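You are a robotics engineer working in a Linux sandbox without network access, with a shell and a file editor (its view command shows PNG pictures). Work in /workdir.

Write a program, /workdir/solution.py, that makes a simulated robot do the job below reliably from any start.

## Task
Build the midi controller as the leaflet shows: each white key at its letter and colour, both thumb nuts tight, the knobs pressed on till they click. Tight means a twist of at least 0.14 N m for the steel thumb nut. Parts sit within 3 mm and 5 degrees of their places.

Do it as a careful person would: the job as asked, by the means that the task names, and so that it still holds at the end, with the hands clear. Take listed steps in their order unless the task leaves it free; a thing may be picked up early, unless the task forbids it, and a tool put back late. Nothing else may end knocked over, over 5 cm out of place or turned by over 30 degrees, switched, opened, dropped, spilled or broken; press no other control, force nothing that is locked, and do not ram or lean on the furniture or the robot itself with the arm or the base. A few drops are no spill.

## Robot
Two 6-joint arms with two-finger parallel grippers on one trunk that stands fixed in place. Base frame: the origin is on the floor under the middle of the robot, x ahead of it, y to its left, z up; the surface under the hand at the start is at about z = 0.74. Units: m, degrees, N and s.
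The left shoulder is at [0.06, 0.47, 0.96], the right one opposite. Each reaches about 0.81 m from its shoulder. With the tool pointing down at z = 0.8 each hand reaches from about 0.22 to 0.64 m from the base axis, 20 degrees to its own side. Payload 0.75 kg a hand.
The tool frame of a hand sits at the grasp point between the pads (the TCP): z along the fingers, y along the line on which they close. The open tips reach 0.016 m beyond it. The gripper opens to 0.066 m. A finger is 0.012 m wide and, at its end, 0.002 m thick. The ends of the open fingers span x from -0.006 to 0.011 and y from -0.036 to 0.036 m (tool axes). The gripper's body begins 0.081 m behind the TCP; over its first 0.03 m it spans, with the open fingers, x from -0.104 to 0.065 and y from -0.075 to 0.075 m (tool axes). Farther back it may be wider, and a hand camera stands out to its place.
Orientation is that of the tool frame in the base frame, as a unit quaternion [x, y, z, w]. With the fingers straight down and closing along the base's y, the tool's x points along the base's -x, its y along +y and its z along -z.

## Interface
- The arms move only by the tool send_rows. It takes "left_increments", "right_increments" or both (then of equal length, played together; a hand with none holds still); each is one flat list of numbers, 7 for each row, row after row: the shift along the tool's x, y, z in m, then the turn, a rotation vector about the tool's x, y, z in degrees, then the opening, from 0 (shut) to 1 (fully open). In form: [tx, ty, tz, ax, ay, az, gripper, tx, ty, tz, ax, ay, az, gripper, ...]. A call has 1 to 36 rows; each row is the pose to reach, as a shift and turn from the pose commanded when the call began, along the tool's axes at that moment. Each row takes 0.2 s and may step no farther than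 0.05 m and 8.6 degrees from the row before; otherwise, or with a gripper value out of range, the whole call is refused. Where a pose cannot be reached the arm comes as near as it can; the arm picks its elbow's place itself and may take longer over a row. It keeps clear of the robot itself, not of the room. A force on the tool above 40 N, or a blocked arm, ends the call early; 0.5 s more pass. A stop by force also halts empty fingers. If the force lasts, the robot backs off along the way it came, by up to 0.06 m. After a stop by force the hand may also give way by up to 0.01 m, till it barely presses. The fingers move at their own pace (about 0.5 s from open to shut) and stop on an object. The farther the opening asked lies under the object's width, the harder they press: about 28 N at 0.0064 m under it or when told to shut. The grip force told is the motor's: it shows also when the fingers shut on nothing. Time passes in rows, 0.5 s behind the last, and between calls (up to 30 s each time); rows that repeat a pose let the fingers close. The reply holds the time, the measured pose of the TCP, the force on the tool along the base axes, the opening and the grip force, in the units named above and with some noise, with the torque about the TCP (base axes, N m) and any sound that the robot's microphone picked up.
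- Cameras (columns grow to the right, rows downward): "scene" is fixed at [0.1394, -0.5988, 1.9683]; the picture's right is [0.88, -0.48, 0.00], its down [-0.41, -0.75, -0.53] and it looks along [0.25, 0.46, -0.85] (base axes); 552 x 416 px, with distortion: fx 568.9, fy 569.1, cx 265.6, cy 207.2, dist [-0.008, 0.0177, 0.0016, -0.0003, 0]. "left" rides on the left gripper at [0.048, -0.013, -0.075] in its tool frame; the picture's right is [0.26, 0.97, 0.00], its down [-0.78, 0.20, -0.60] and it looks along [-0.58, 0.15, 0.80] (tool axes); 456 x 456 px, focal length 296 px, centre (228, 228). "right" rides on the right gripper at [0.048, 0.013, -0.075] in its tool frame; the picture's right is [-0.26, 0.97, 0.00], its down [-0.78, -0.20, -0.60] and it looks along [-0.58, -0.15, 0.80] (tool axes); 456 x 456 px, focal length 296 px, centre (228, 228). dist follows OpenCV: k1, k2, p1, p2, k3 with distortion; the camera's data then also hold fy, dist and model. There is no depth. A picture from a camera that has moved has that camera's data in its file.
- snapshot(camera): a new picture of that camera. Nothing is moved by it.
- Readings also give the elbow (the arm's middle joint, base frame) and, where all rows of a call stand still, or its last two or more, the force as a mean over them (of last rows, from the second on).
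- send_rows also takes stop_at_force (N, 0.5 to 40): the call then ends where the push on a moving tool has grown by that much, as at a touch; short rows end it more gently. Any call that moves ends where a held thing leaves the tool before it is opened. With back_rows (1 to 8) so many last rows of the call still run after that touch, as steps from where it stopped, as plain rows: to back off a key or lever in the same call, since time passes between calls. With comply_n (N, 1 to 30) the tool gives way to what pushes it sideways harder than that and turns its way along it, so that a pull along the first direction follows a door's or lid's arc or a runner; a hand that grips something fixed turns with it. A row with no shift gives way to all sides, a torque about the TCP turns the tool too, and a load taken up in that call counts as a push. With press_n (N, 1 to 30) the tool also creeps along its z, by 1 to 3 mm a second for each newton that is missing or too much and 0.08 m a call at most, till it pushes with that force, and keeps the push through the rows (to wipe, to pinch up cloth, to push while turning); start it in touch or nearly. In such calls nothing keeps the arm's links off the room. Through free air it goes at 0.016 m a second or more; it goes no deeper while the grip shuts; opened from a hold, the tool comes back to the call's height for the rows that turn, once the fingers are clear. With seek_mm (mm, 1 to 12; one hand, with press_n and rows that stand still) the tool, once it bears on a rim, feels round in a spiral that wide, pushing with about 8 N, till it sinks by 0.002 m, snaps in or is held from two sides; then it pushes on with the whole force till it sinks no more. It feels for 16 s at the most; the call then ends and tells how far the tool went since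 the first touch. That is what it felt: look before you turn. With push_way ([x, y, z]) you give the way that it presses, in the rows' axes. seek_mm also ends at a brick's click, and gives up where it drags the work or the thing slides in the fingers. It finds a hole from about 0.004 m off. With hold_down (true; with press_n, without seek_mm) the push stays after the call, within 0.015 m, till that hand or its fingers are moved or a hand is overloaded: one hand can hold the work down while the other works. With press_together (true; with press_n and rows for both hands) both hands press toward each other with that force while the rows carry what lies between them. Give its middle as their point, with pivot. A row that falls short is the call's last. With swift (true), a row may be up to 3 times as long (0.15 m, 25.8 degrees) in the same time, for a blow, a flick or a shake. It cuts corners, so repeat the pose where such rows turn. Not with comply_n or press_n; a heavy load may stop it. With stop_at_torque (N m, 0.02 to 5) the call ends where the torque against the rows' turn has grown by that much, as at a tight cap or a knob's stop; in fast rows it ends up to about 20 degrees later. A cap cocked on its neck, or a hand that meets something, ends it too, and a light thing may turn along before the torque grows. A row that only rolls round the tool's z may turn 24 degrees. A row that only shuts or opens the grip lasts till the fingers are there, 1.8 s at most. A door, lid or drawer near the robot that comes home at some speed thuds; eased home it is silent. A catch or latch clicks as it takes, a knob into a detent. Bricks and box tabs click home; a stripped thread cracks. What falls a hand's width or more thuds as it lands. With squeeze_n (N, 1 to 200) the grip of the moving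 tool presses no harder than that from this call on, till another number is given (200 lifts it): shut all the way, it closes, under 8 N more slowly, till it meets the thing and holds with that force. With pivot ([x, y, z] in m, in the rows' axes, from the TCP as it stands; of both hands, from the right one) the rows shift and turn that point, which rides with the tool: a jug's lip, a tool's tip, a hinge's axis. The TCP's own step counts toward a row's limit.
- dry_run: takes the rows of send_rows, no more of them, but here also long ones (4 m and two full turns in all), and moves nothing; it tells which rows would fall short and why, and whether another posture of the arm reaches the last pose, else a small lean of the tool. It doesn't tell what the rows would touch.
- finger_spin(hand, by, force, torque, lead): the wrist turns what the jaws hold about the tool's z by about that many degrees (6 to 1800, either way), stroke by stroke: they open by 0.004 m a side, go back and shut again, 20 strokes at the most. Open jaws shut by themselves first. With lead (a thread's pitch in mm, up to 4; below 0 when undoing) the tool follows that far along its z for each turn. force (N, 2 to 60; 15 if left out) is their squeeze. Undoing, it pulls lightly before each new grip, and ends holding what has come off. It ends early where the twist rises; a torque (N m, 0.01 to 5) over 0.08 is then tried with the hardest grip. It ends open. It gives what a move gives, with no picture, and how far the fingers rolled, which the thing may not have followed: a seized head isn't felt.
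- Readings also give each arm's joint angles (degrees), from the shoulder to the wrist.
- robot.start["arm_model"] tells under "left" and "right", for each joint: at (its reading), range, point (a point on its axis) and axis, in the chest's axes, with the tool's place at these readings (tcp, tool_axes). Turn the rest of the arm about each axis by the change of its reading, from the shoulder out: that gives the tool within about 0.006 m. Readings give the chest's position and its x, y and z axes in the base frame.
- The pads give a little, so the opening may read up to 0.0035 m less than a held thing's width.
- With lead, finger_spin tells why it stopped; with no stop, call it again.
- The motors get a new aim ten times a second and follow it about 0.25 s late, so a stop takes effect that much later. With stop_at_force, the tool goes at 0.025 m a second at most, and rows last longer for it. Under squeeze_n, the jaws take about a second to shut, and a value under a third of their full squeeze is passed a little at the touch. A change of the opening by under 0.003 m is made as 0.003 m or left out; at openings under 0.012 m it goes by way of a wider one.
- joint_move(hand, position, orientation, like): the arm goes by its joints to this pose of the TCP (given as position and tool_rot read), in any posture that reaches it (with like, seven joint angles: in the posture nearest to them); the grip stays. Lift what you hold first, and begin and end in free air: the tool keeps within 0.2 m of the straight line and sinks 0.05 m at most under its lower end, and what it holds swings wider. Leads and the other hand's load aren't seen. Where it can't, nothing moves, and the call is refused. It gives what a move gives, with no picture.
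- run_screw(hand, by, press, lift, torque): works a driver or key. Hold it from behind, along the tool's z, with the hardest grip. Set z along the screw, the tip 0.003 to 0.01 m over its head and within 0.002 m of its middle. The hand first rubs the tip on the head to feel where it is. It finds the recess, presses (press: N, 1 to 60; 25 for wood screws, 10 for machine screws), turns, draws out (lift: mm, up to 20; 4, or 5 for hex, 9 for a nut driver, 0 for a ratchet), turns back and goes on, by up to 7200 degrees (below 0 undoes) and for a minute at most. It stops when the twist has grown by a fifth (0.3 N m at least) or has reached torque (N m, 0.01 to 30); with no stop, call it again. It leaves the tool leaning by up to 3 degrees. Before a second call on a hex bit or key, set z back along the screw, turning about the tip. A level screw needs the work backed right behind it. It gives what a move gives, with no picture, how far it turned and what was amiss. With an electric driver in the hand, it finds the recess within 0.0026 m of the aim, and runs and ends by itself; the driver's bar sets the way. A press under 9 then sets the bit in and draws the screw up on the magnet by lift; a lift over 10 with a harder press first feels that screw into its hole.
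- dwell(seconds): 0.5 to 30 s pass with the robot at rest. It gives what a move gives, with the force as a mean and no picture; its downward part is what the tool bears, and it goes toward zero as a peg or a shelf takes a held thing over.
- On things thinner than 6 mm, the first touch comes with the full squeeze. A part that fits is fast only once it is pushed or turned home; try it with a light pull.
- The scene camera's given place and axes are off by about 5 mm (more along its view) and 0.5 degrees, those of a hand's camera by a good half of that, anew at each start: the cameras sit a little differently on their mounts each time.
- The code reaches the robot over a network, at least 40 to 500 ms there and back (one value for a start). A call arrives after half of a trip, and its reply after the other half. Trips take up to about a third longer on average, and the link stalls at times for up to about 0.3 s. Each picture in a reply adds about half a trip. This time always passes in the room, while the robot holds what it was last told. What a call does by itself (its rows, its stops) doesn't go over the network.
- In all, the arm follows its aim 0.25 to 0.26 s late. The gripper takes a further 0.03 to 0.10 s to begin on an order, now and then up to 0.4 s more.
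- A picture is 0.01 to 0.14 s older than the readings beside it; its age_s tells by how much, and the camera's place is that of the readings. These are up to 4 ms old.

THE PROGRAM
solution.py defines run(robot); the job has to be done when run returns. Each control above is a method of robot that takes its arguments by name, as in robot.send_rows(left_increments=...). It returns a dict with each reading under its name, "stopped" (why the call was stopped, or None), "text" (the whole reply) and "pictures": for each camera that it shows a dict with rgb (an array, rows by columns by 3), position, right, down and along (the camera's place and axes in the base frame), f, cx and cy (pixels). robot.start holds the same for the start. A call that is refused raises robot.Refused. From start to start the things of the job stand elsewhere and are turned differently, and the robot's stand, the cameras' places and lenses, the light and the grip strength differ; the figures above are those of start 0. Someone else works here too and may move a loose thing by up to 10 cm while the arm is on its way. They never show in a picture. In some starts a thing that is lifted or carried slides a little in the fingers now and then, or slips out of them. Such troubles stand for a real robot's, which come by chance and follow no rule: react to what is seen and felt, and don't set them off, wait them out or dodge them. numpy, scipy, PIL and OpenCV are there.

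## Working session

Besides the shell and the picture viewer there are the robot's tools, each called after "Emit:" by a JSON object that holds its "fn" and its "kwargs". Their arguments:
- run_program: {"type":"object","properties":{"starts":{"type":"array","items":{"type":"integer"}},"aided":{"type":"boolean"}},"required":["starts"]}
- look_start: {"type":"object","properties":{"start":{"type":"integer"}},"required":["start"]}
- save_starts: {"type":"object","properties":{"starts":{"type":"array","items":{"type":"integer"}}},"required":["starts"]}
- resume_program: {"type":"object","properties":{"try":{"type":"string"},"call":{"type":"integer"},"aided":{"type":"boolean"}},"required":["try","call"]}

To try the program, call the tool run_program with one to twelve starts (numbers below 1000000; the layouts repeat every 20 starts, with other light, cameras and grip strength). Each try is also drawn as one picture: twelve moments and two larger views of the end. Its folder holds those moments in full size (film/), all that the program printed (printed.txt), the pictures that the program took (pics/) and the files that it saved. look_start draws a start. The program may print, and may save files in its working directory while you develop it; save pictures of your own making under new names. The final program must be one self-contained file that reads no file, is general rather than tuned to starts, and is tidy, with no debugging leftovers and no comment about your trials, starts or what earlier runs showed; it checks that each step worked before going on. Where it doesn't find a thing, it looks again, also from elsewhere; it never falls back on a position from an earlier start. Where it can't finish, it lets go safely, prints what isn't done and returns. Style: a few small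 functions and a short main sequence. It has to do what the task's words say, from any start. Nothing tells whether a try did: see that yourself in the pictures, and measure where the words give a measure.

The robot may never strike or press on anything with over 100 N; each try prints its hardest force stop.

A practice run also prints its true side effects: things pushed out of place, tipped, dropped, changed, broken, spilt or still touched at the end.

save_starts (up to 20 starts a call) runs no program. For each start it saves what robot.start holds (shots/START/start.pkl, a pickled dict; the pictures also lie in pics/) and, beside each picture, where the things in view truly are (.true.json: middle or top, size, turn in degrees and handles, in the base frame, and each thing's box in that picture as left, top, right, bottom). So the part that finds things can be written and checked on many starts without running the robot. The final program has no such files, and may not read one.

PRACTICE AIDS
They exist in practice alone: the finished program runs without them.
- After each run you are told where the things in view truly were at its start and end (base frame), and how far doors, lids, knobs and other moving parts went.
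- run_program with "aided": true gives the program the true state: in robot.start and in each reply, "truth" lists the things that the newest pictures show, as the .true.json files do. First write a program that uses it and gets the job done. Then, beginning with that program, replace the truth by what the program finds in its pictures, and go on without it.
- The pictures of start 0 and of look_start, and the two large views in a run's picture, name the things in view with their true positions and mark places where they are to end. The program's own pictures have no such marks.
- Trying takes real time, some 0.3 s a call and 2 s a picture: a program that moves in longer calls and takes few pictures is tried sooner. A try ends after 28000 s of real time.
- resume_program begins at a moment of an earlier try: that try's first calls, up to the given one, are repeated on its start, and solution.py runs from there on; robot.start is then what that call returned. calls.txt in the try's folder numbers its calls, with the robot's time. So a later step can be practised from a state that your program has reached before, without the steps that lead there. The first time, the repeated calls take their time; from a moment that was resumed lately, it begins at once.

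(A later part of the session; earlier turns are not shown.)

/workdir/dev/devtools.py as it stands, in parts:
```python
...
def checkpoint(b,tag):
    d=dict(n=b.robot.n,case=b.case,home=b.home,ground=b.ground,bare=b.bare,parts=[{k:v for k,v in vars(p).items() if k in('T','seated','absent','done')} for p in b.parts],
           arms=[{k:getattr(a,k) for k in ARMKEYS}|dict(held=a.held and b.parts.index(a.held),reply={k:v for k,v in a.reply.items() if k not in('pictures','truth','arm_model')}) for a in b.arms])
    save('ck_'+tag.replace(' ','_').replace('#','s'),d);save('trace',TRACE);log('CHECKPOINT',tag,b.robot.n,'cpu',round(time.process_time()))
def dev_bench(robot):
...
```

Emit:
{"fn": "run_program", "kwargs": {"starts": [0,3,11,1,2,5,7]}}

```text
start 0: the program ran to its end; ended at 282 s after 123 calls; force stops 0; side effects: none; picture: runs/024_start0/film.png
truly, at the start (base frame, m): contact strip middle [0.5, -0.2, 0.762], turned -90.0 degrees; low c key middle [0.627, 0.333, 0.756], turned 92.0 degrees; black key middle [0.615, -0.12, 0.761], turned -90.0 degrees; d key middle [0.452, 0.251, 0.756], turned -90.0 degrees; black key middle [0.615, -0.161, 0.761], turned -90.0 degrees; e key middle [0.617, 0.199, 0.756], turned -90.0 degrees; f key middle [0.404, 0.462, 0.747], turned 149.0 degrees; black key middle [0.615, -0.202, 0.761], turned -90.0 degrees; g key middle [0.452, 0.199, 0.756], turned -90.0 degrees; black key middle [0.615, -0.243, 0.761], turned -90.0 degrees; a key middle [0.62, 0.282, 0.756], turned -93.0 degrees; black key middle [0.626, -0.295, 0.761], turned -60.0 degrees; b key middle [0.452, 0.303, 0.756], turned -90.0 degrees; high c key middle [0.619, 0.397, 0.754], turned 82.0 degrees; control rail middle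 [0.417, 0.04, 0.768], turned -90.0 degrees; steel thumb nut middle [0.459, -0.129, 0.757], turned -44.0 degrees
truly, at the end (base frame, m): contact strip middle [0.5, -0.2, 0.762], turned -90.0 degrees; low c key middle [0.627, 0.333, 0.756], turned 93.0 degrees; black key middle [0.615, -0.12, 0.761], turned -90.0 degrees; d key middle [0.452, 0.251, 0.756], turned -90.0 degrees; black key middle [0.615, -0.161, 0.761], turned -90.0 degrees; e key middle [0.617, 0.199, 0.756], turned -90.0 degrees; f key middle [0.404, 0.462, 0.747], turned 149.0 degrees; black key middle [0.615, -0.202, 0.761], turned -90.0 degrees; g key middle [0.452, 0.199, 0.756], turned -90.0 degrees; black key middle [0.615, -0.243, 0.761], turned -90.0 degrees; a key middle [0.62, 0.282, 0.756], turned -93.0 degrees; black key middle [0.626, -0.295, 0.761], turned -60.0 degrees; b key middle [0.452, 0.303, 0.756], turned -90.0 degrees; high c key middle [0.619, 0.398, 0.754], turned 83.0 degrees; control rail middle [0.411, 0.04, 0.768], turned -89.0 degrees; steel thumb nut middle [0.459, -0.129, 0.757], turned -43.0 degrees
STUCK there is no way to bring the control rail to its place
[] 123

start 3: the program ran to its end; ended at 919 s after 580 calls; force stops 0; side effects: none; picture: runs/024_start3/film.png
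truly, at the start (base frame, m): contact strip middle [0.45, -0.3, 0.762], turned -90.0 degrees; low c key middle [0.567, 0.203, 0.756], turned -90.0 degrees; black key middle [0.565, -0.22, 0.761], turned -90.0 degrees; d key middle [0.402, 0.151, 0.756], turned -90.0 degrees; black key middle [0.565, -0.261, 0.761], turned -90.0 degrees; e key middle [0.567, 0.099, 0.756], turned -90.0 degrees; f key middle [0.373, 0.348, 0.747], turned 132.0 degrees; black key middle [0.565, -0.302, 0.761], turned -90.0 degrees; g key middle [0.402, 0.099, 0.756], turned -90.0 degrees; black key middle [0.565, -0.343, 0.761], turned -90.0 degrees; a key middle [0.567, 0.151, 0.756], turned -90.0 degrees; black key middle [0.525, -0.399, 0.761], turned -114.0 degrees; b key middle [0.402, 0.203, 0.756], turned -90.0 degrees; high c key middle [0.632, 0.341, 0.747], turned 78.0 degrees; control rail middle [0.367, -0.06, 0.768], turned -90.0 degrees; steel thumb nut middle [0.399, -0.22, 0.757], turned 28.0 degrees
truly, at the end (base frame, m): contact strip middle [0.45, -0.3, 0.762], turned -90.0 degrees; low c key middle [0.567, 0.203, 0.756], turned -90.0 degrees; black key middle [0.565, -0.22, 0.761], turned -90.0 degrees; d key middle [0.402, 0.151, 0.756], turned -90.0 degrees; black key middle [0.565, -0.261, 0.761], turned -90.0 degrees; e key middle [0.567, 0.099, 0.756], turned -90.0 degrees; f key middle [0.373, 0.348, 0.747], turned 132.0 degrees; black key middle [0.565, -0.302, 0.761], turned -90.0 degrees; g key middle [0.402, 0.099, 0.756], turned -90.0 degrees; black key middle [0.565, -0.343, 0.761], turned -90.0 degrees; a key middle [0.567, 0.151, 0.756], turned -90.0 degrees; black key middle [0.525, -0.399, 0.761], turned -114.0 degrees; b key middle [0.402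, 0.203, 0.756], turned -90.0 degrees; high c key middle [0.632, 0.341, 0.747], turned 78.0 degrees; control rail middle [0.551, -0.078, 0.8], turned -92.0 degrees; steel thumb nut middle [0.549, -0.184, 0.807], turned -99.0 degrees
STUCK there is no way to bring the left thumb nut to its place
STUCK the right thumb nut would not go in
STUCK the orange knob would not go in
['co', 'ri'] 580

start 11: the program ran to its end; ended at 1180 s after 705 calls; force stops 0; side effects: mini nut0 is still touched; picture: runs/024_start11/film.png
truly, at the start (base frame, m): contact strip middle [0.45, -0.2, 0.762], turned -90.0 degrees; low c key middle [0.567, 0.303, 0.756], turned -90.0 degrees; black key middle [0.609, -0.111, 0.761], turned 100.0 degrees; d key middle [0.402, 0.251, 0.756], turned -90.0 degrees; black key middle [0.565, -0.161, 0.761], turned -90.0 degrees; e key middle [0.567, 0.199, 0.756], turned -90.0 degrees; f key middle [0.423, 0.396, 0.756], turned -47.0 degrees; black key middle [0.565, -0.202, 0.761], turned -90.0 degrees; g key middle [0.402, 0.199, 0.756], turned -90.0 degrees; black key middle [0.565, -0.243, 0.761], turned -90.0 degrees; a key middle [0.567, 0.251, 0.756], turned -90.0 degrees; black key middle [0.642, -0.372, 0.752], turned -56.0 degrees; b key middle [0.402, 0.303, 0.756], turned -90.0 degrees; high c key middle [0.563, 0.427, 0.753], turned -136.0 degrees; control rail middle [0.367, 0.04, 0.768], turned -90.0 degrees; steel thumb nut middle [0.4, -0.134, 0.757], turned -172.0 degrees
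truly, at the end (base frame, m): contact strip middle [0.451, -0.199, 0.762], turned -90.0 degrees; low c key middle [0.568, 0.304, 0.756], turned -90.0 degrees; black key middle [0.61, -0.111, 0.761], turned 100.0 degrees; d key middle [0.403, 0.251, 0.756], turned -90.0 degrees; black key middle [0.566, -0.16, 0.761], turned -90.0 degrees; e key middle [0.568, 0.199, 0.756], turned -90.0 degrees; f key middle [0.422, 0.401, 0.755], turned -50.0 degrees; black key middle [0.566, -0.201, 0.761], turned -90.0 degrees; g key middle [0.403, 0.199, 0.756], turned -90.0 degrees; black key middle [0.566, -0.242, 0.761], turned -90.0 degrees; a key middle [0.568, 0.25, 0.756], turned -90.0 degrees; black key middle [0.642, -0.372, 0.752], turned -56.0 degrees; b key middle [0.403, 0.303, 0.756], turned -90.0 degrees; high c key middle [0.567, 0.431, 0.753], turned -133.0 degrees; control rail middle [0.56, 0.054, 0.8], turned -88.0 degrees; steel thumb nut middle [0.563, -0.053, 0.807], turned 167.0 degrees
STUCK the left thumb nut would not go in
STUCK the right thumb nut would not go in
['co', 'le', 'ri'] 705

start 1: the program ran to its end; ended at 893 s after 622 calls; force stops 0; side effects: none; picture: runs/024_start1/film.png
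truly, at the start (base frame, m): contact strip middle [0.45, -0.2, 0.762], turned -90.0 degrees; low c key middle [0.567, 0.303, 0.756], turned -90.0 degrees; black key middle [0.565, -0.12, 0.761], turned -90.0 degrees; d key middle [0.402, 0.251, 0.756], turned -90.0 degrees; black key middle [0.565, -0.161, 0.761], turned -90.0 degrees; e key middle [0.567, 0.199, 0.756], turned -90.0 degrees; f key middle [0.39, 0.469, 0.747], turned -53.0 degrees; black key middle [0.565, -0.202, 0.761], turned -90.0 degrees; g key middle [0.402, 0.199, 0.756], turned -90.0 degrees; black key middle [0.565, -0.243, 0.761], turned -90.0 degrees; a key middle [0.567, 0.251, 0.756], turned -90.0 degrees; black key middle [0.433, -0.4, 0.752], turned 167.0 degrees; b key middle [0.379, 0.291, 0.756], turned -89.0 degrees; high c key middle [0.593, 0.417, 0.753], turned 50.0 degrees; control rail middle [0.367, 0.04, 0.768], turned -90.0 degrees; steel thumb nut middle [0.377, -0.112, 0.757], turned 138.0 degrees
truly, at the end (base frame, m): contact strip middle [0.482, -0.031, 0.789], turned -80.0 degrees; low c key middle [0.483, 0.128, 0.776], turned -87.0 degrees; black key middle [0.565, -0.12, 0.761], turned -90.0 degrees; d key middle [0.485, 0.105, 0.776], turned -87.0 degrees; black key middle [0.565, -0.161, 0.761], turned -90.0 degrees; e key middle [0.485, 0.081, 0.776], turned -88.0 degrees; black key middle [0.565, -0.202, 0.761], turned -90.0 degrees; g key middle [0.469, 0.207, 0.756], turned -89.0 degrees; black key middle [0.565, -0.243, 0.761], turned -90.0 degrees; a key middle [0.567, 0.251, 0.756], turned -90.0 degrees; black key middle [0.433, -0.4, 0.752], turned 167.0 degrees; b key middle [0.379, 0.291, 0.756], turned -89.0 degrees; high c key middle [0.594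, 0.418, 0.753], turned 51.0 degrees; control rail middle [0.367, 0.04, 0.768], turned -90.0 degrees; steel thumb nut middle [0.377, -0.112, 0.757], turned 138.0 degrees; steel thumb nut middle [0.316, -0.175, 0.757], turned 57.0 degrees
STUCK the contact strip is not to be found
STUCK there is no way to bring the F key to its place
STUCK the G key would not go in
['C ', 'D ', 'E '] 622

start 2: the program ran to its end; ended at 945 s after 581 calls; force stops 0; side effects: none; picture: runs/024_start2/film.png
truly, at the start (base frame, m): contact strip middle [0.4, -0.35, 0.762], turned -90.0 degrees; low c key middle [0.517, 0.153, 0.756], turned -90.0 degrees; black key middle [0.546, -0.271, 0.761], turned -75.0 degrees; d key middle [0.352, 0.101, 0.756], turned -90.0 degrees; black key middle [0.515, -0.311, 0.761], turned -90.0 degrees; e key middle [0.517, 0.049, 0.756], turned -90.0 degrees; f key middle [0.288, 0.254, 0.755], turned -175.0 degrees; black key middle [0.515, -0.352, 0.761], turned -90.0 degrees; g key middle [0.352, 0.049, 0.756], turned -90.0 degrees; black key middle [0.515, -0.393, 0.761], turned -90.0 degrees; a key middle [0.517, 0.101, 0.756], turned -90.0 degrees; black key middle [0.529, -0.484, 0.758], turned -177.0 degrees; b key middle [0.352, 0.153, 0.756], turned -90.0 degrees; high c key middle [0.484, 0.274, 0.754], turned 9.0 degrees; control rail middle [0.317, -0.11, 0.768], turned -90.0 degrees; steel thumb nut middle [0.25, -0.251, 0.75], turned -94.0 degrees
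truly, at the end (base frame, m): contact strip middle [0.452, -0.111, 0.764], turned 90.0 degrees; low c key middle [0.472, -0.027, 0.776], turned -90.0 degrees; black key middle [0.546, -0.271, 0.761], turned -76.0 degrees; d key middle [0.472, -0.051, 0.776], turned -90.0 degrees; black key middle [0.515, -0.311, 0.761], turned -90.0 degrees; e key middle [0.5, 0.055, 0.756], turned -91.0 degrees; f key middle [0.472, -0.098, 0.776], turned -90.0 degrees; black key middle [0.496, -0.037, 0.781], turned -90.0 degrees; g key middle [0.472, -0.121, 0.776], turned -90.0 degrees; a key middle [0.473, -0.145, 0.776], turned -90.0 degrees; b key middle [0.472, -0.168, 0.776], turned -90.0 degrees; high c key middle [0.473, -0.192, 0.776], turned -90.0 degrees; control rail middle [0.317, -0.11, 0.768], turned -90.0 degrees; steel thumb nut middle [0.25, -0.251, 0.75], turned -94.0 degrees; steel thumb nut middle [0.286, -0.309, 0.757], turned 35.0 degrees; orange knob middle [0.281, -0.349, 0.757], turned 43.0 degrees
STUCK the E key would not go in
['co', 'C ', 'D ', 'F ', 'G ', 'A ', 'B ', 'hi', 'C#'] 581

start 5: the program ran to its end; ended at 931 s after 668 calls; force stops 0; side effects: none; picture: runs/024_start5/film.png
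truly, at the start (base frame, m): contact strip middle [0.4, -0.2, 0.762], turned -90.0 degrees; low c key middle [0.517, 0.303, 0.756], turned -90.0 degrees; black key middle [0.515, -0.12, 0.761], turned -90.0 degrees; d key middle [0.352, 0.251, 0.756], turned -90.0 degrees; black key middle [0.517, -0.172, 0.761], turned 91.0 degrees; e key middle [0.517, 0.199, 0.756], turned -90.0 degrees; f key middle [0.347, 0.429, 0.753], turned 151.0 degrees; black key middle [0.515, -0.202, 0.761], turned -90.0 degrees; g key middle [0.352, 0.199, 0.756], turned -90.0 degrees; black key middle [0.515, -0.243, 0.761], turned -90.0 degrees; a key middle [0.524, 0.257, 0.756], turned -81.0 degrees; black key middle [0.494, -0.422, 0.752], turned 37.0 degrees; b key middle [0.352, 0.303, 0.756], turned -90.0 degrees; high c key middle [0.514, 0.441, 0.753], turned 165.0 degrees; control rail middle [0.317, 0.04, 0.768], turned -90.0 degrees; steel thumb nut middle [0.325, -0.123, 0.757], turned -90.0 degrees
truly, at the end (base frame, m): contact strip middle [0.452, 0.04, 0.764], turned -90.0 degrees; low c key middle [0.472, 0.122, 0.776], turned -90.0 degrees; black key middle [0.515, -0.12, 0.761], turned -90.0 degrees; d key middle [0.472, 0.099, 0.776], turned -90.0 degrees; black key middle [0.495, 0.113, 0.781], turned -90.0 degrees; e key middle [0.471, 0.076, 0.776], turned -90.0 degrees; f key middle [0.472, 0.052, 0.776], turned -90.0 degrees; black key middle [0.496, 0.085, 0.781], turned -90.0 degrees; g key middle [0.472, 0.028, 0.776], turned -90.0 degrees; black key middle [0.495, 0.044, 0.781], turned -90.0 degrees; a key middle [0.472, 0.005, 0.776], turned -90.0 degrees; black key middle [0.494, -0.422, 0.752], turned 37.0 degrees; b key middle [0.472, -0.019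, 0.776], turned -90.0 degrees; high c key middle [0.472, -0.042, 0.776], turned -90.0 degrees; control rail middle [0.317, 0.04, 0.768], turned -90.0 degrees; steel thumb nut middle [0.325, -0.123, 0.757], turned -90.0 degrees
['co', 'C ', 'D ', 'E ', 'F ', 'G ', 'A ', 'B ', 'hi', 'C#', 'D#', 'F#'] 668

start 7: the program ran to its end; ended at 1008 s after 567 calls; force stops 0; side effects: none; picture: runs/024_start7/film.png
truly, at the start (base frame, m): contact strip middle [0.45, -0.3, 0.762], turned -90.0 degrees; low c key middle [0.567, 0.203, 0.756], turned -90.0 degrees; black key middle [0.611, -0.225, 0.761], turned -82.0 degrees; d key middle [0.402, 0.151, 0.756], turned -90.0 degrees; black key middle [0.565, -0.261, 0.761], turned -90.0 degrees; e key middle [0.567, 0.099, 0.756], turned -90.0 degrees; f key middle [0.392, 0.308, 0.753], turned -118.0 degrees; black key middle [0.565, -0.302, 0.761], turned -90.0 degrees; g key middle [0.402, 0.099, 0.756], turned -90.0 degrees; black key middle [0.565, -0.343, 0.761], turned -90.0 degrees; a key middle [0.567, 0.151, 0.756], turned -90.0 degrees; black key middle [0.605, -0.478, 0.752], turned 71.0 degrees; b key middle [0.402, 0.203, 0.756], turned -90.0 degrees; high c key middle [0.603, 0.307, 0.755], turned 35.0 degrees; control rail middle [0.319, -0.059, 0.76], turned -91.0 degrees; steel thumb nut middle [0.375, -0.223, 0.757], turned -90.0 degrees
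truly, at the end (base frame, m): contact strip middle [0.465, -0.064, 0.764], turned -93.0 degrees; low c key middle [0.489, 0.018, 0.776], turned -92.0 degrees; black key middle [0.611, -0.225, 0.761], turned -82.0 degrees; d key middle [0.488, -0.005, 0.776], turned -93.0 degrees; black key middle [0.565, -0.261, 0.761], turned -90.0 degrees; e key middle [0.487, -0.029, 0.776], turned -93.0 degrees; f key middle [0.486, -0.052, 0.776], turned -93.0 degrees; black key middle [0.565, -0.302, 0.761], turned -90.0 degrees; g key middle [0.485, -0.076, 0.776], turned -93.0 degrees; black key middle [0.565, -0.343, 0.761], turned -90.0 degrees; a key middle [0.484, -0.099, 0.776], turned -92.0 degrees; black key middle [0.605, -0.478, 0.752], turned 71.0 degrees; b key middle [0.483, -0.122, 0.776], turned -93.0 degrees; high c key middle [0.482, -0.147, 0.776], turned -93.0 degrees; control rail middle [0.319, -0.059, 0.76], turned -91.0 degrees; steel thumb nut middle [0.375, -0.223, 0.757], turned -90.0 degrees
['co', 'C ', 'D ', 'E ', 'F ', 'G ', 'A ', 'B ', 'hi'] 567
```

```bash
cd /workdir; for s in 1 2 5 7; do echo "== $s"; grep -E "MOVE|MISHAP|STUCK|SAID|seated F|lies|LOST|CHECK" runs/024_start$s/log.txt | sed 's/array//; s/CHECKPOINT/CK/' | cut -c1-130; done
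```

```text
== 1
  SAID 1 ["right joints allow a turn about the tool's z of: [130.0, -210.0]"]
  SAID 3 ["right joints allow a turn about the tool's z of: [160.0, -180.0]"]
  SAID 4 ["right joints allow a turn about the tool's z of: [160.0, -180.0]"]
  SAID 5 ["left joints allow a turn about the tool's z of: [220.0, -120.0]"]
  SAID 7 ["left joints allow a turn about the tool's z of: [200.0, -140.0]"]
  SAID 9 ["left joints allow a turn about the tool's z of: [200.0, -140.0]"]
  SAID 11 ["left joints allow a turn about the tool's z of: [210.0, -130.0]"]
  SAID 13 ["left joints allow a turn about the tool's z of: [290.0, -50.0]"]
  SAID 15 ["left joints allow a turn about the tool's z of: [280.0, -60.0]"]
  SAID 17 ["left joints allow a turn about the tool's z of: [310.0, -30.0]"]
  SAID 18 ["left joints allow a turn about the tool's z of: [310.0, -30.0]"]
  SAID 20 ["left joints allow a turn about the tool's z of: [210.0, -130.0]"]
  SAID 21 ["left joints allow a turn about the tool's z of: [200.0, -140.0]"]
  SAID 23 ["left joints allow a turn about the tool's z of: [130.0, -210.0]"]
  SAID 25 ["left joints allow a turn about the tool's z of: [160.0, -180.0]"]
  SAID 27 ["left joints allow a turn about the tool's z of: [90.0, -260.0]"]
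  SAID 29 ["left joints allow a turn about the tool's z of: [110.0, -230.0]"]
  SAID 31 ["left joints allow a turn about the tool's z of: [60.0, -290.0]"]
  SAID 33 ["left joints allow a turn about the tool's z of: [10.0, -330.0]"]
  SAID 35 ["left joints allow a turn about the tool's z of: [120.0, -220.0]"]
  SAID 36 ["left joints allow a turn about the tool's z of: [210.0, -140.0]"]
  SAID 38 ["left joints allow a turn about the tool's z of: [180.0, -160.0]"]
  SAID 40 ["left joints allow a turn about the tool's z of: [160.0, -190.0]"]
  SAID 42 ["left joints allow a turn about the tool's z of: [170.0, -180.0]"]
  SAID 44 ["left joints allow a turn about the tool's z of: [190.0, -150.0]"]
  SAID 46 ["left joints allow a turn about the tool's z of: [210.0, -140.0]"]
  SAID 48 ["left joints allow a turn about the tool's z of: [220.0, -120.0]"]
  SAID 50 ["left joints allow a turn about the tool's z of: [200.0, -150.0]"]
  SAID 52 ["left joints allow a turn about the tool's z of: [160.0, -180.0]"]
  SAID 54 ["left joints allow a turn about the tool's z of: [190.0, -160.0]"]
  SAID 55 ["right joints allow a turn about the tool's z of: [140.0, -210.0]"]
  SAID 56 ["right joints allow a turn about the tool's z of: [130.0, -210.0]"]
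  SAID 58 ["right joints allow a turn about the tool's z of: [160.0, -180.0]"]
  SAID 60 ["right joints allow a turn about the tool's z of: [90.0, -260.0]"]
  SAID 62 ["right joints allow a turn about the tool's z of: [90.0, -260.0]"]
  SAID 64 ["right joints allow a turn about the tool's z of: [20.0, -330.0]"]
  SAID 66 ["right joints allow a turn about the tool's z of: [40.0, -300.0]"]
  SAID 68 ["right joints allow a turn about the tool's z of: [140.0, -200.0]"]
  SAID 69 ["right joints allow a turn about the tool's z of: [140.0, -200.0]"]
  SAID 71 ["right joints allow a turn about the tool's z of: [150.0, -200.0]"]
  SAID 72 ["right joints allow a turn about the tool's z of: [150.0, -200.0]"]
  SAID 74 ["right joints allow a turn about the tool's z of: [200.0, -140.0]"]
  SAID 76 ["right joints allow a turn about the tool's z of: [230.0, -120.0]"]
  SAID 78 ["right joints allow a turn about the tool's z of: [240.0, -100.0]"]
  SAID 80 ["right joints allow a turn about the tool's z of: [340.0, -10.0]"]
  SAID 81 ["right joints allow a turn about the tool's z of: [340.0, -10.0]"]
  SAID 83 ["right joints allow a turn about the tool's z of: [280.0, -60.0]"]
  SAID 85 ["right joints allow a turn about the tool's z of: [230.0, -110.0]"]
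  SAID 86 ["right joints allow a turn about the tool's z of: [170.0, -170.0]"]
  SAID 87 ["right joints allow a turn about the tool's z of: [130.0, -210.0]"]
  SAID 89 ["right joints allow a turn about the tool's z of: [140.0, -210.0]"]
  SAID 91 ["right joints allow a turn about the tool's z of: [160.0, -190.0]"]
  SAID 93 ["right joints allow a turn about the tool's z of: [160.0, -180.0]"]
  SAID 95 ["right joints allow a turn about the tool's z of: [140.0, -200.0]"]
  SAID 97 ["right joints allow a turn about the tool's z of: [110.0, -230.0]"]
  SAID 99 ["right joints allow a turn about the tool's z of: [110.0, -230.0]"]
  SAID 101 ["right joints allow a turn about the tool's z of: [130.0, -210.0]"]
  SAID 103 ["right joints allow a turn about the tool's z of: [160.0, -180.0]"]
CK survey 104 cpu 60
  SAID 105 ["right joints allow a turn about the tool's z of: [160.0, -190.0]"]
  SAID 106 ["left joints allow a turn about the tool's z of: [140.0, -200.0]"]
  SAID 107 ["left joints allow a turn about the tool's z of: [130.0, -220.0]"]
  SAID 109 ["left joints allow a turn about the tool's z of: [130.0, -220.0]"]
  SAID 119 ["left joints allow a turn about the tool's z of: [130.0, -220.0]"]
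  SAID 129 ["left joints allow a turn about the tool's z of: [130.0, -210.0]"]
  SAID 130 ["left joints allow a turn about the tool's z of: [130.0, -210.0]"]
  SAID 131 ["left joints allow a turn about the tool's z of: [180.0, -170.0]"]
  SAID 132 ["left joints allow a turn about the tool's z of: [200.0, -150.0]"]
CK drawn 133 cpu 60
MOVE contact strip right (20, 0, 1.3) -30 1 None t 227.8
  SAID 134 ["left joints allow a turn about the tool's z of: [190.0, -150.0]"]
  SAID 135 ["left joints allow a turn about the tool's z of: [190.0, -160.0]"]
  SAID 136 ["right joints allow a turn about the tool's z of: [260.0, -80.0]"]
  SAID 137 ["right joints allow a turn about the tool's z of: [270.0, -70.0]"]
  SAID 139 ["right joints allow a turn about the tool's z of: [270.0, -70.0]"]
  SAID 143 ["right joints allow a turn about the tool's z of: [280.0, -70.0]"]
  SAID 144 ["right joints allow a turn about the tool's z of: [270.0, -70.0]"]
  SAID 145 ["right joints allow a turn about the tool's z of: [250.0, -100.0]", 'stopped in row 11 (right hand): the held thing le
MISHAP stopped in row 11 (right hand): the held thing left the tool; the commanded pose is now the measured one
  SAID 146 ["right joints allow a turn about the tool's z of: [240.0, -100.0]"]
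  SAID 147 ["right joints allow a turn about the tool's z of: [240.0, -100.0]"]
  SAID 149 ["right joints allow a turn about the tool's z of: [170.0, -170.0]"]
  SAID 150 ["right joints allow a turn about the tool's z of: [160.0, -190.0]"]
  SAID 151 ["left joints allow a turn about the tool's z of: [190.0, -150.0]"]
  SAID 152 ["left joints allow a turn about the tool's z of: [200.0, -140.0]"]
  SAID 154 ["left joints allow a turn about the tool's z of: [210.0, -130.0]"]
  SAID 156 ["left joints allow a turn about the tool's z of: [200.0, -140.0]"]
  SAID 158 ["left joints allow a turn about the tool's z of: [170.0, -170.0]"]
  SAID 160 ["left joints allow a turn about the tool's z of: [140.0, -200.0]"]
  SAID 162 ["left joints allow a turn about the tool's z of: [160.0, -180.0]"]
  SAID 164 ["left joints allow a turn about the tool's z of: [190.0, -150.0]"]
  SAID 166 ["left joints allow a turn about the tool's z of: [200.0, -140.0]"]
  SAID 168 ["left joints allow a turn about the tool's z of: [220.0, -130.0]"]
  SAID 170 ["left joints allow a turn about the tool's z of: [190.0, -150.0]"]
  SAID 172 ["left joints allow a turn about the tool's z of: [160.0, -180.0]"]
  SAID 174 ["left joints allow a turn about the tool's z of: [190.0, -160.0]"]
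  SAID 175 ["right joints allow a turn about the tool's z of: [140.0, -200.0]"]
  SAID 176 ["right joints allow a turn about the tool's z of: [130.0, -210.0]"]
  SAID 178 ["right joints allow a turn about the tool's z of: [130.0, -210.0]"]
  SAID 180 ["right joints allow a turn about the tool's z of: [150.0, -190.0]"]
  SAID 182 ["right joints allow a turn about the tool's z of: [170.0, -170.0]"]
  SAID 184 ["right joints allow a turn about the tool's z of: [140.0, -200.0]"]
  SAID 186 ["right joints allow a turn about the tool's z of: [120.0, -220.0]"]
  SAID 188 ["right joints allow a turn about the tool's z of: [120.0, -230.0]"]
  SAID 190 ["right joints allow a turn about the tool's z of: [140.0, -200.0]"]
  SAID 192 ["right joints allow a turn about the tool's z of: [170.0, -170.0]"]
  SAID 194 ["right joints allow a turn about the tool's z of: [160.0, -190.0]"]
  SAID 195 ["left joints allow a turn about the tool's z of: [200.0, -140.0]"]
  SAID 196 ["left joints allow a turn about the tool's z of: [200.0, -140.0]"]
  SAID 198 ["left joints allow a turn about the tool's z of: [190.0, -150.0]"]
  SAID 200 ["left joints allow a turn about the tool's z of: [170.0, -170.0]"]
  SAID 202 ["left joints allow a turn about the tool's z of: [170.0, -170.0]"]
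  SAID 204 ["left joints allow a turn about the tool's z of: [200.0, -150.0]"]
  SAID 206 ["left joints allow a turn about the tool's z of: [210.0, -130.0]"]
  SAID 208 ["left joints allow a turn about the tool's z of: [230.0, -120.0]"]
  SAID 210 ["left joints allow a turn about the tool's z of: [200.0, -140.0]"]
  SAID 212 ["left joints allow a turn about the tool's z of: [170.0, -170.0]"]
  SAID 214 ["left joints allow a turn about the tool's z of: [190.0, -160.0]"]
  SAID 215 ["right joints allow a turn about the tool's z of: [140.0, -200.0]"]
  SAID 216 ["right joints allow a turn about the tool's z of: [130.0, -210.0]"]
  SAID 218 ["right joints allow a turn about the tool's z of: [130.0, -210.0]"]
  SAID 220 ["right joints allow a turn about the tool's z of: [160.0, -180.0]"]
  SAID 222 ["right joints allow a turn about the tool's z of: [160.0, -180.0]"]
  SAID 224 ["right joints allow a turn about the tool's z of: [130.0, -210.0]"]
  SAID 226 ["right joints allow a turn about the tool's z of: [110.0, -230.0]"]
  SAID 228 ["right joints allow a turn about the tool's z of: [100.0, -240.0]"]
  SAID 230 ["right joints allow a turn about the tool's z of: [130.0, -210.0]"]
  SAID 232 ["right joints allow a turn about the tool's z of: [160.0, -190.0]"]
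STUCK the contact strip is not to be found
CK stuck contact strip 233 cpu 140
MOVE C key left (-35, 0, 9.5) 0 1 None t 436.9
  SAID 234 ["right joints allow a turn about the tool's z of: [160.0, -190.0]"]
  SAID 235 ["left joints allow a turn about the tool's z of: [80.0, -260.0]"]
  SAID 236 ["left joints allow a turn about the tool's z of: [10.0, -330.0]"]
  SAID 238 ["left joints allow a turn about the tool's z of: [10.0, -330.0]"]
  SAID 242 ["left joints allow a turn about the tool's z of: [10.0, -330.0]"]
  SAID 243 ["left joints allow a turn about the tool's z of: [10.0, -330.0]"]
  SAID 244 ["left joints allow a turn about the tool's z of: [40.0, -310.0]"]
  SAID 256 ["left joints allow a turn about the tool's z of: [30.0, -310.0]"]
  SAID 258 ["left joints allow a turn about the tool's z of: [30.0, -310.0]"]
CK C key 259 cpu 142
MOVE D key left (-12, 0.0, 9.5) 0 1 None t 528.5
  SAID 260 ["left joints allow a turn about the tool's z of: [20.0, -320.0]"]
  SAID 262 ["left joints allow a turn about the tool's z of: [30.0, -320.0]"]
  SAID 266 ["left joints allow a turn about the tool's z of: [30.0, -320.0]"]
  SAID 267 ["left joints allow a turn about the tool's z of: [20.0, -320.0]"]
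  SAID 268 ["left joints allow a turn about the tool's z of: [40.0, -310.0]"]
  SAID 286 ["left joints allow a turn about the tool's z of: [40.0, -310.0]"]
  SAID 288 ["left joints allow a turn about the tool's z of: [40.0, -310.0]"]
CK D key 289 cpu 144
MOVE E key left (-12, -4.7, 9.5) 6 1 None t 560.2
  SAID 290 ["left joints allow a turn about the tool's z of: [20.0, -320.0]"]
  SAID 292 ["left joints allow a turn about the tool's z of: [20.0, -320.0]"]
  SAID 296 ["left joints allow a turn about the tool's z of: [20.0, -320.0]"]
  SAID 297 ["left joints allow a turn about the tool's z of: [20.0, -320.0]"]
  SAID 298 ["left joints allow a turn about the tool's z of: [40.0, -300.0]"]
  SAID 308 ["left joints allow a turn about the tool's z of: [40.0, -300.0]"]
  SAID 310 ["left joints allow a turn about the tool's z of: [40.0, -300.0]"]
CK E key 311 cpu 145
MOVE F key left (-35, 0, 9.5) 6 1 None t 583.1
  SAID 312 ["left joints allow a turn about the tool's z of: [40.0, -300.0]"]
  SAID 313 ["left joints allow a turn about the tool's z of: [40.0, -300.0]"]
  SAID 315 ["left joints allow a turn about the tool's z of: [40.0, -300.0]"]
  SAID 319 ["left joints allow a turn about the tool's z of: [50.0, -300.0]"]
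  SAID 320 ["left joints allow a turn about the tool's z of: [40.0, -300.0]"]
  SAID 321 ["left joints allow a turn about the tool's z of: [40.0, -300.0]"]
  SAID 322 ["left joints allow a turn about the tool's z of: [40.0, -300.0]"]
  SAID 342 ["left joints allow a turn about the tool's z of: [40.0, -300.0]"]
  SAID 344 ["left joints allow a turn about the tool's z of: [40.0, -300.0]"]
  seated False 0.97 105 [-0.22  0.02  3.38 -0.24  0.68  4.69]
  SAID 346 ["left joints allow a turn about the tool's z of: [100.0, -250.0]"]
  SAID 347 ["left joints allow a turn about the tool's z of: [150.0, -190.0]"]
  SAID 348 ["left joints allow a turn about the tool's z of: [190.0, -150.0]"]
  seated False 0.98 172 [0.07 0.18 5.71 0.04 0.63 5.5 ]
  lies [np.float64(0.91), np.float64(0.91)] [ 0.05 -1.01  5.71 -7.11  0.18 -0.56]
  SAID 350 ["left joints allow a turn about the tool's z of: [220.0, -120.0]"]
STUCK there is no way to bring the F key to its place
CK stuck F key 351 cpu 150
MOVE G key left (-12, 1.665, 9.5) 18 1 None t 637.8
  SAID 352 ["left joints allow a turn about the tool's z of: [140.0, -210.0]"]
  SAID 353 ["left joints allow a turn about the tool's z of: [80.0, -260.0]"]
  SAID 354 ["left joints allow a turn about the tool's z of: [60.0, -290.0]"]
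  SAID 356 ["left joints allow a turn about the tool's z of: [60.0, -290.0]"]
  SAID 360 ["left joints allow a turn about the tool's z of: [60.0, -280.0]"]
  SAID 361 ["left joints allow a turn about the tool's z of: [60.0, -290.0]"]
  SAID 362 ["left joints allow a turn about the tool's z of: [50.0, -290.0]"]
  SAID 363 ["left joints allow a turn about the tool's z of: [50.0, -290.0]"]
  SAID 381 ["left joints allow a turn about the tool's z of: [50.0, -290.0]"]
  SAID 382 ["left joints allow a turn about the tool's z of: [50.0, -290.0]"]
  SAID 402 ["left joints allow a turn about the tool's z of: [50.0, -290.0]"]
  SAID 403 ["left joints allow a turn about the tool's z of: [50.0, -290.0]"]
  SAID 419 ["left joints allow a turn about the tool's z of: [50.0, -290.0]"]
  SAID 420 ["left joints allow a turn about the tool's z of: [50.0, -300.0]"]
  SAID 436 ["left joints allow a turn about the tool's z of: [50.0, -300.0]"]
  SAID 437 ["left joints allow a turn about the tool's z of: [50.0, -300.0]"]
  SAID 453 ["left joints allow a turn about the tool's z of: [50.0, -300.0]"]
  SAID 454 ["left joints allow a turn about the tool's z of: [40.0, -300.0]"]
  SAID 468 ["left joints allow a turn about the tool's z of: [40.0, -300.0]"]
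< truncated lines 201-805 >
...w a turn about the tool's z of: [130.0, -210.0]"]
  SAID 58 ["right joints allow a turn about the tool's z of: [140.0, -200.0]"]
  SAID 60 ["right joints allow a turn about the tool's z of: [70.0, -270.0]"]
  SAID 62 ["right joints allow a turn about the tool's z of: [100.0, -240.0]"]
  SAID 64 ["right joints allow a turn about the tool's z of: [20.0, -320.0]"]
  SAID 66 ["right joints allow a turn about the tool's z of: [40.0, -310.0]"]
  SAID 68 ["right joints allow a turn about the tool's z of: [140.0, -210.0]"]
  SAID 69 ["right joints allow a turn about the tool's z of: [140.0, -210.0]"]
  SAID 71 ["right joints allow a turn about the tool's z of: [140.0, -200.0]"]
  SAID 73 ["right joints allow a turn about the tool's z of: [210.0, -140.0]"]
  SAID 75 ["right joints allow a turn about the tool's z of: [230.0, -110.0]"]
  SAID 77 ["right joints allow a turn about the tool's z of: [250.0, -90.0]"]
  SAID 79 ["right joints allow a turn about the tool's z of: [330.0, -10.0]"]
  SAID 81 ["right joints allow a turn about the tool's z of: [310.0, -40.0]"]
  SAID 83 ["right joints allow a turn about the tool's z of: [250.0, -90.0]"]
  SAID 84 ["right joints allow a turn about the tool's z of: [190.0, -150.0]"]
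  SAID 85 ["right joints allow a turn about the tool's z of: [140.0, -210.0]"]
  SAID 86 ["right joints allow a turn about the tool's z of: [130.0, -210.0]"]
  SAID 88 ["right joints allow a turn about the tool's z of: [140.0, -200.0]"]
  SAID 90 ["right joints allow a turn about the tool's z of: [170.0, -180.0]"]
  SAID 92 ["right joints allow a turn about the tool's z of: [170.0, -170.0]"]
  SAID 94 ["right joints allow a turn about the tool's z of: [150.0, -190.0]"]
  SAID 96 ["right joints allow a turn about the tool's z of: [120.0, -220.0]"]
  SAID 98 ["right joints allow a turn about the tool's z of: [120.0, -220.0]"]
  SAID 100 ["right joints allow a turn about the tool's z of: [140.0, -200.0]"]
  SAID 102 ["right joints allow a turn about the tool's z of: [180.0, -170.0]"]
CK survey 103 cpu 53
  SAID 104 ["right joints allow a turn about the tool's z of: [210.0, -130.0]"]
  SAID 105 ["right joints allow a turn about the tool's z of: [220.0, -130.0]"]
  SAID 107 ["right joints allow a turn about the tool's z of: [220.0, -130.0]"]
  SAID 113 ["right joints allow a turn about the tool's z of: [220.0, -130.0]"]
  SAID 121 ["right joints allow a turn about the tool's z of: [210.0, -130.0]"]
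  SAID 122 ["right joints allow a turn about the tool's z of: [210.0, -130.0]"]
  SAID 123 ["right joints allow a turn about the tool's z of: [130.0, -210.0]"]
  SAID 124 ["right joints allow a turn about the tool's z of: [120.0, -220.0]"]
CK drawn 125 cpu 54
MOVE contact strip right (0, 0, 1.3) -12 1 None t 287.1
  SAID 126 ["right joints allow a turn about the tool's z of: [230.0, -110.0]"]
  SAID 127 ["right joints allow a turn about the tool's z of: [250.0, -90.0]"]
  SAID 129 ["right joints allow a turn about the tool's z of: [250.0, -90.0]"]
  SAID 133 ["right joints allow a turn about the tool's z of: [250.0, -90.0]"]
  SAID 134 ["right joints allow a turn about the tool's z of: [250.0, -90.0]"]
  SAID 135 ["right joints allow a turn about the tool's z of: [230.0, -110.0]"]
  SAID 162 ["right joints allow a turn about the tool's z of: [220.0, -120.0]"]
  SAID 164 ["right joints allow a turn about the tool's z of: [220.0, -120.0]"]
CK contact strip 165 cpu 56
MOVE C key left (-35, 0, 9.5) 18 1 None t 112.3
  SAID 166 ["right joints allow a turn about the tool's z of: [170.0, -170.0]"]
  SAID 167 ["right joints allow a turn about the tool's z of: [150.0, -190.0]"]
  SAID 168 ["left joints allow a turn about the tool's z of: [130.0, -210.0]"]
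  SAID 169 ["left joints allow a turn about the tool's z of: [80.0, -270.0]"]
  SAID 170 ["left joints allow a turn about the tool's z of: [40.0, -310.0]"]
  SAID 172 ["left joints allow a turn about the tool's z of: [40.0, -310.0]"]
  SAID 178 ["left joints allow a turn about the tool's z of: [40.0, -300.0]"]
  SAID 179 ["left joints allow a turn about the tool's z of: [40.0, -310.0]"]
  SAID 180 ["left joints allow a turn about the tool's z of: [50.0, -290.0]"]
  SAID 204 ["left joints allow a turn about the tool's z of: [50.0, -290.0]"]
  SAID 206 ["left joints allow a turn about the tool's z of: [50.0, -290.0]"]
CK C key 207 cpu 58
MOVE D key left (-48, 0, 9.5) 24 1 None t 408.5
  SAID 208 ["left joints allow a turn about the tool's z of: [80.0, -260.0]"]
  SAID 210 ["left joints allow a turn about the tool's z of: [80.0, -260.0]"]
  SAID 214 ["left joints allow a turn about the tool's z of: [90.0, -260.0]"]
  SAID 215 ["left joints allow a turn about the tool's z of: [80.0, -260.0]"]
  SAID 216 ["left joints allow a turn about the tool's z of: [60.0, -280.0]"]
  SAID 232 ["left joints allow a turn about the tool's z of: [60.0, -280.0]"]
  SAID 234 ["left joints allow a turn about the tool's z of: [60.0, -280.0]"]
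CK D key 235 cpu 60
MOVE E key left (-48, 0, 9.5) 30 1 None t 448.4
  SAID 236 ["left joints allow a turn about the tool's z of: [60.0, -280.0]"]
  SAID 238 ["left joints allow a turn about the tool's z of: [60.0, -280.0]"]
  SAID 244 ["left joints allow a turn about the tool's z of: [70.0, -280.0]"]
  SAID 245 ["left joints allow a turn about the tool's z of: [60.0, -280.0]"]
  SAID 246 ["left joints allow a turn about the tool's z of: [70.0, -280.0]"]
  SAID 268 ["left joints allow a turn about the tool's z of: [70.0, -280.0]"]
  SAID 270 ["left joints allow a turn about the tool's z of: [60.0, -280.0]"]
CK E key 271 cpu 61
  SAID 272 ["left joints allow a turn about the tool's z of: [110.0, -230.0]"]
  SAID 273 ["left joints allow a turn about the tool's z of: [170.0, -170.0]"]
  SAID 274 ["left joints allow a turn about the tool's z of: [200.0, -150.0]"]
MOVE F key left (-48, 0, 9.5) 12 0 (([548., 100., 749.]), -15) t 509.1
  SAID 276 ["left joints allow a turn about the tool's z of: [180.0, -170.0]"]
  SAID 277 ["left joints allow a turn about the tool's z of: [170.0, -170.0]"]
  SAID 279 ["left joints allow a turn about the tool's z of: [170.0, -180.0]"]
  SAID 283 ["left joints allow a turn about the tool's z of: [170.0, -180.0]"]
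  SAID 284 ["left joints allow a turn about the tool's z of: [170.0, -180.0]"]
  SAID 285 ["left joints allow a turn about the tool's z of: [200.0, -140.0]"]
  SAID 286 ["left joints allow a turn about the tool's z of: [200.0, -140.0]"]
  SAID 291 ["left joints allow a turn about the tool's z of: [200.0, -140.0]"]
  SAID 293 ["left joints allow a turn about the tool's z of: [200.0, -140.0]"]
MOVE F key left (-48, 0, 9.5) 36 1 None t 543.8
  SAID 295 ["left joints allow a turn about the tool's z of: [150.0, -190.0]"]
  SAID 296 ["left joints allow a turn about the tool's z of: [90.0, -250.0]"]
  SAID 297 ["left joints allow a turn about the tool's z of: [60.0, -290.0]"]
  SAID 299 ["left joints allow a turn about the tool's z of: [60.0, -280.0]"]
  SAID 305 ["left joints allow a turn about the tool's z of: [70.0, -280.0]"]
  SAID 306 ["left joints allow a turn about the tool's z of: [60.0, -280.0]"]
  SAID 307 ["left joints allow a turn about the tool's z of: [70.0, -270.0]"]
  SAID 325 ["left joints allow a turn about the tool's z of: [70.0, -270.0]"]
  SAID 327 ["left joints allow a turn about the tool's z of: [70.0, -270.0]"]
CK F key 328 cpu 67
MOVE G key left (-35, 0, 9.5) 42 1 None t 596.1
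  SAID 329 ["left joints allow a turn about the tool's z of: [110.0, -230.0]"]
  SAID 331 ["left joints allow a turn about the tool's z of: [110.0, -230.0]"]
  SAID 335 ["left joints allow a turn about the tool's z of: [120.0, -220.0]"]
  SAID 336 ["left joints allow a turn about the tool's z of: [110.0, -230.0]"]
  SAID 337 ["left joints allow a turn about the tool's z of: [70.0, -270.0]"]
  SAID 338 ["left joints allow a turn about the tool's z of: [70.0, -270.0]"]
MISHAP the G key cannot be put in as it is held
  SAID 351 ["left joints allow a turn about the tool's z of: [70.0, -280.0]"]
  SAID 352 ["left joints allow a turn about the tool's z of: [100.0, -250.0]"]
  SAID 353 ["left joints allow a turn about the tool's z of: [100.0, -240.0]"]
  SAID 358 ["left joints allow a turn about the tool's z of: [110.0, -240.0]"]
  SAID 360 ["left joints allow a turn about the tool's z of: [100.0, -250.0]"]
MOVE G key left (-48, 0, 9.5) 42 1 None t 647.1
  SAID 362 ["left joints allow a turn about the tool's z of: [100.0, -240.0]"]
  SAID 364 ["left joints allow a turn about the tool's z of: [110.0, -240.0]"]
  SAID 368 ["left joints allow a turn about the tool's z of: [110.0, -230.0]"]
  SAID 369 ["left joints allow a turn about the tool's z of: [110.0, -240.0]"]
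  SAID 370 ["left joints allow a turn about the tool's z of: [70.0, -270.0]"]
  SAID 371 ["left joints allow a turn about the tool's z of: [70.0, -270.0]"]
  SAID 387 ["left joints allow a turn about the tool's z of: [80.0, -270.0]"]
  SAID 389 ["left joints allow a turn about the tool's z of: [70.0, -270.0]"]
CK G key 390 cpu 71
  SAID 391 ["left joints allow a turn about the tool's z of: [120.0, -220.0]"]
  SAID 392 ["left joints allow a turn about the tool's z of: [180.0, -160.0]"]
  SAID 393 ["left joints allow a turn about the tool's z of: [210.0, -130.0]"]
MOVE A key left (-12, -1.665, 9.5) 12 1 (([388., 108., 749.]), 75) t 700.7
  SAID 395 ["left joints allow a turn about the tool's z of: [100.0, -240.0]"]
  SAID 396 ["left joints allow a turn about the tool's z of: [30.0, -310.0]"]
  SAID 398 ["left joints allow a turn about the tool's z of: [30.0, -310.0]"]
  SAID 404 ["left joints allow a turn about the tool's z of: [30.0, -310.0]"]
  SAID 405 ["left joints allow a turn about the tool's z of: [30.0, -310.0]"]
  SAID 406 ["left joints allow a turn about the tool's z of: [120.0, -220.0]"]
  SAID 407 ["left joints allow a turn about the tool's z of: [120.0, -220.0]"]
  SAID 412 ["left joints allow a turn about the tool's z of: [130.0, -220.0]"]
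  SAID 414 ["left joints allow a turn about the tool's z of: [120.0, -220.0]"]
MOVE A key right (-48, 0, 9.5) 18 1 None t 351.4
  SAID 416 ["left joints allow a turn about the tool's z of: [170.0, -170.0]"]
  SAID 417 ["left joints allow a turn about the tool's z of: [190.0, -160.0]"]
  SAID 418 ["right joints allow a turn about the tool's z of: [40.0, -300.0]"]
  SAID 419 ["right joints allow a turn about the tool's z of: [10.0, -330.0]"]
  SAID 421 ["right joints allow a turn about the tool's z of: [10.0, -330.0]"]
  SAID 427 ["right joints allow a turn about the tool's z of: [10.0, -330.0]"]
  SAID 428 ["right joints allow a turn about the tool's z of: [10.0, -330.0]"]
  SAID 429 ["right joints allow a turn about the tool's z of: [110.0, -230.0]"]
  SAID 430 ["right joints allow a turn about the tool's z of: [220.0, -120.0]"]
  SAID 431 ["right joints allow a turn about the tool's z of: [290.0, -60.0]"]
  SAID 447 ["right joints allow a turn about the tool's z of: [290.0, -60.0]"]
  SAID 449 ["right joints allow a turn about the tool's z of: [290.0, -50.0]"]
CK A key 450 cpu 78
  SAID 451 ["right joints allow a turn about the tool's z of: [240.0, -110.0]"]
  SAID 452 ["right joints allow a turn about the tool's z of: [180.0, -170.0]"]
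  SAID 453 ["right joints allow a turn about the tool's z of: [150.0, -190.0]"]
  SAID 454 ["left joints allow a turn about the tool's z of: [210.0, -140.0]"]
  SAID 455 ["left joints allow a turn about the tool's z of: [210.0, -130.0]"]
MOVE B key left (-12, -5.050000000000001, 9.5) 0 1 (([404., 108., 749.]), 60) t 817.2
  SAID 457 ["left joints allow a turn about the tool's z of: [110.0, -240.0]"]
  SAID 458 ["left joints allow a turn about the tool's z of: [30.0, -310.0]"]
  SAID 460 ["left joints allow a turn about the tool's z of: [30.0, -310.0]"]
  SAID 466 ["left joints allow a turn about the tool's z of: [30.0, -310.0]"]
  SAID 467 ["left joints allow a turn about the tool's z of: [30.0, -310.0]"]
  SAID 468 ["left joints allow a turn about the tool's z of: [100.0, -240.0]"]
  SAID 473 ["left joints allow a turn about the tool's z of: [100.0, -240.0]"]
  SAID 475 ["left joints allow a turn about the tool's z of: [100.0, -240.0]"]
MOVE B key right (-60, 0, 9.5) 18 0 None t 810.6
  SAID 477 ["left joints allow a turn about the tool's z of: [170.0, -170.0]"]
  SAID 478 ["left joints allow a turn about the tool's z of: [190.0, -160.0]"]
  SAID 479 ["right joints allow a turn about the tool's z of: [160.0, -180.0]"]
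  SAID 480 ["right joints allow a turn about the tool's z of: [170.0, -170.0]"]
  SAID 482 ["right joints allow a turn about the tool's z of: [170.0, -170.0]"]
  SAID 488 ["right joints allow a turn about the tool's z of: [170.0, -170.0]"]
  SAID 489 ["right joints allow a turn about the tool's z of: [170.0, -170.0]"]
  SAID 490 ["right joints allow a turn about the tool's z of: [110.0, -240.0]"]
  SAID 502 ["right joints allow a turn about the tool's z of: [100.0, -240.0]"]
  SAID 504 ["right joints allow a turn about the tool's z of: [110.0, -240.0]"]
CK B key 505 cpu 86
  SAID 506 ["right joints allow a turn about the tool's z of: [150.0, -190.0]"]
  SAID 507 ["right joints allow a turn about the tool's z of: [150.0, -190.0]"]
  SAID 508 ["left joints allow a turn about the tool's z of: [210.0, -140.0]"]
  SAID 509 ["left joints allow a turn about the tool's z of: [210.0, -130.0]"]
MOVE high C key left (-12, 0.0, 9.5) -6 1 (([404., 108., 749.]), 60) t 915.9
  SAID 511 ["left joints allow a turn about the tool's z of: [130.0, -210.0]"]
  SAID 513 ["left joints allow a turn about the tool's z of: [130.0, -210.0]"]
  SAID 521 ["left joints allow a turn about the tool's z of: [130.0, -210.0]"]
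  SAID 522 ["left joints allow a turn about the tool's z of: [130.0, -210.0]"]
  SAID 523 ["left joints allow a turn about the tool's z of: [90.0, -250.0]"]
  SAID 524 ["left joints allow a turn about the tool's z of: [90.0, -250.0]"]
  SAID 529 ["left joints allow a turn about the tool's z of: [90.0, -250.0]"]
  SAID 531 ["left joints allow a turn about the tool's z of: [90.0, -250.0]"]
MOVE high C key right (-60, 0, 9.5) 18 0 None t 909.2
  SAID 533 ["left joints allow a turn about the tool's z of: [170.0, -170.0]"]
  SAID 534 ["left joints allow a turn about the tool's z of: [190.0, -160.0]"]
  SAID 535 ["right joints allow a turn about the tool's z of: [160.0, -180.0]"]
  SAID 536 ["right joints allow a turn about the tool's z of: [170.0, -170.0]"]
  SAID 538 ["right joints allow a turn about the tool's z of: [170.0, -170.0]"]
  SAID 544 ["right joints allow a turn about the tool's z of: [170.0, -170.0]"]
  SAID 545 ["right joints allow a turn about the tool's z of: [170.0, -170.0]"]
  SAID 546 ["right joints allow a turn about the tool's z of: [110.0, -240.0]"]
  SAID 564 ["right joints allow a turn about the tool's z of: [100.0, -240.0]"]
  SAID 566 ["right joints allow a turn about the tool's z of: [110.0, -230.0]"]
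CK high C key 567 cpu 96
CK end 567 cpu 96
```

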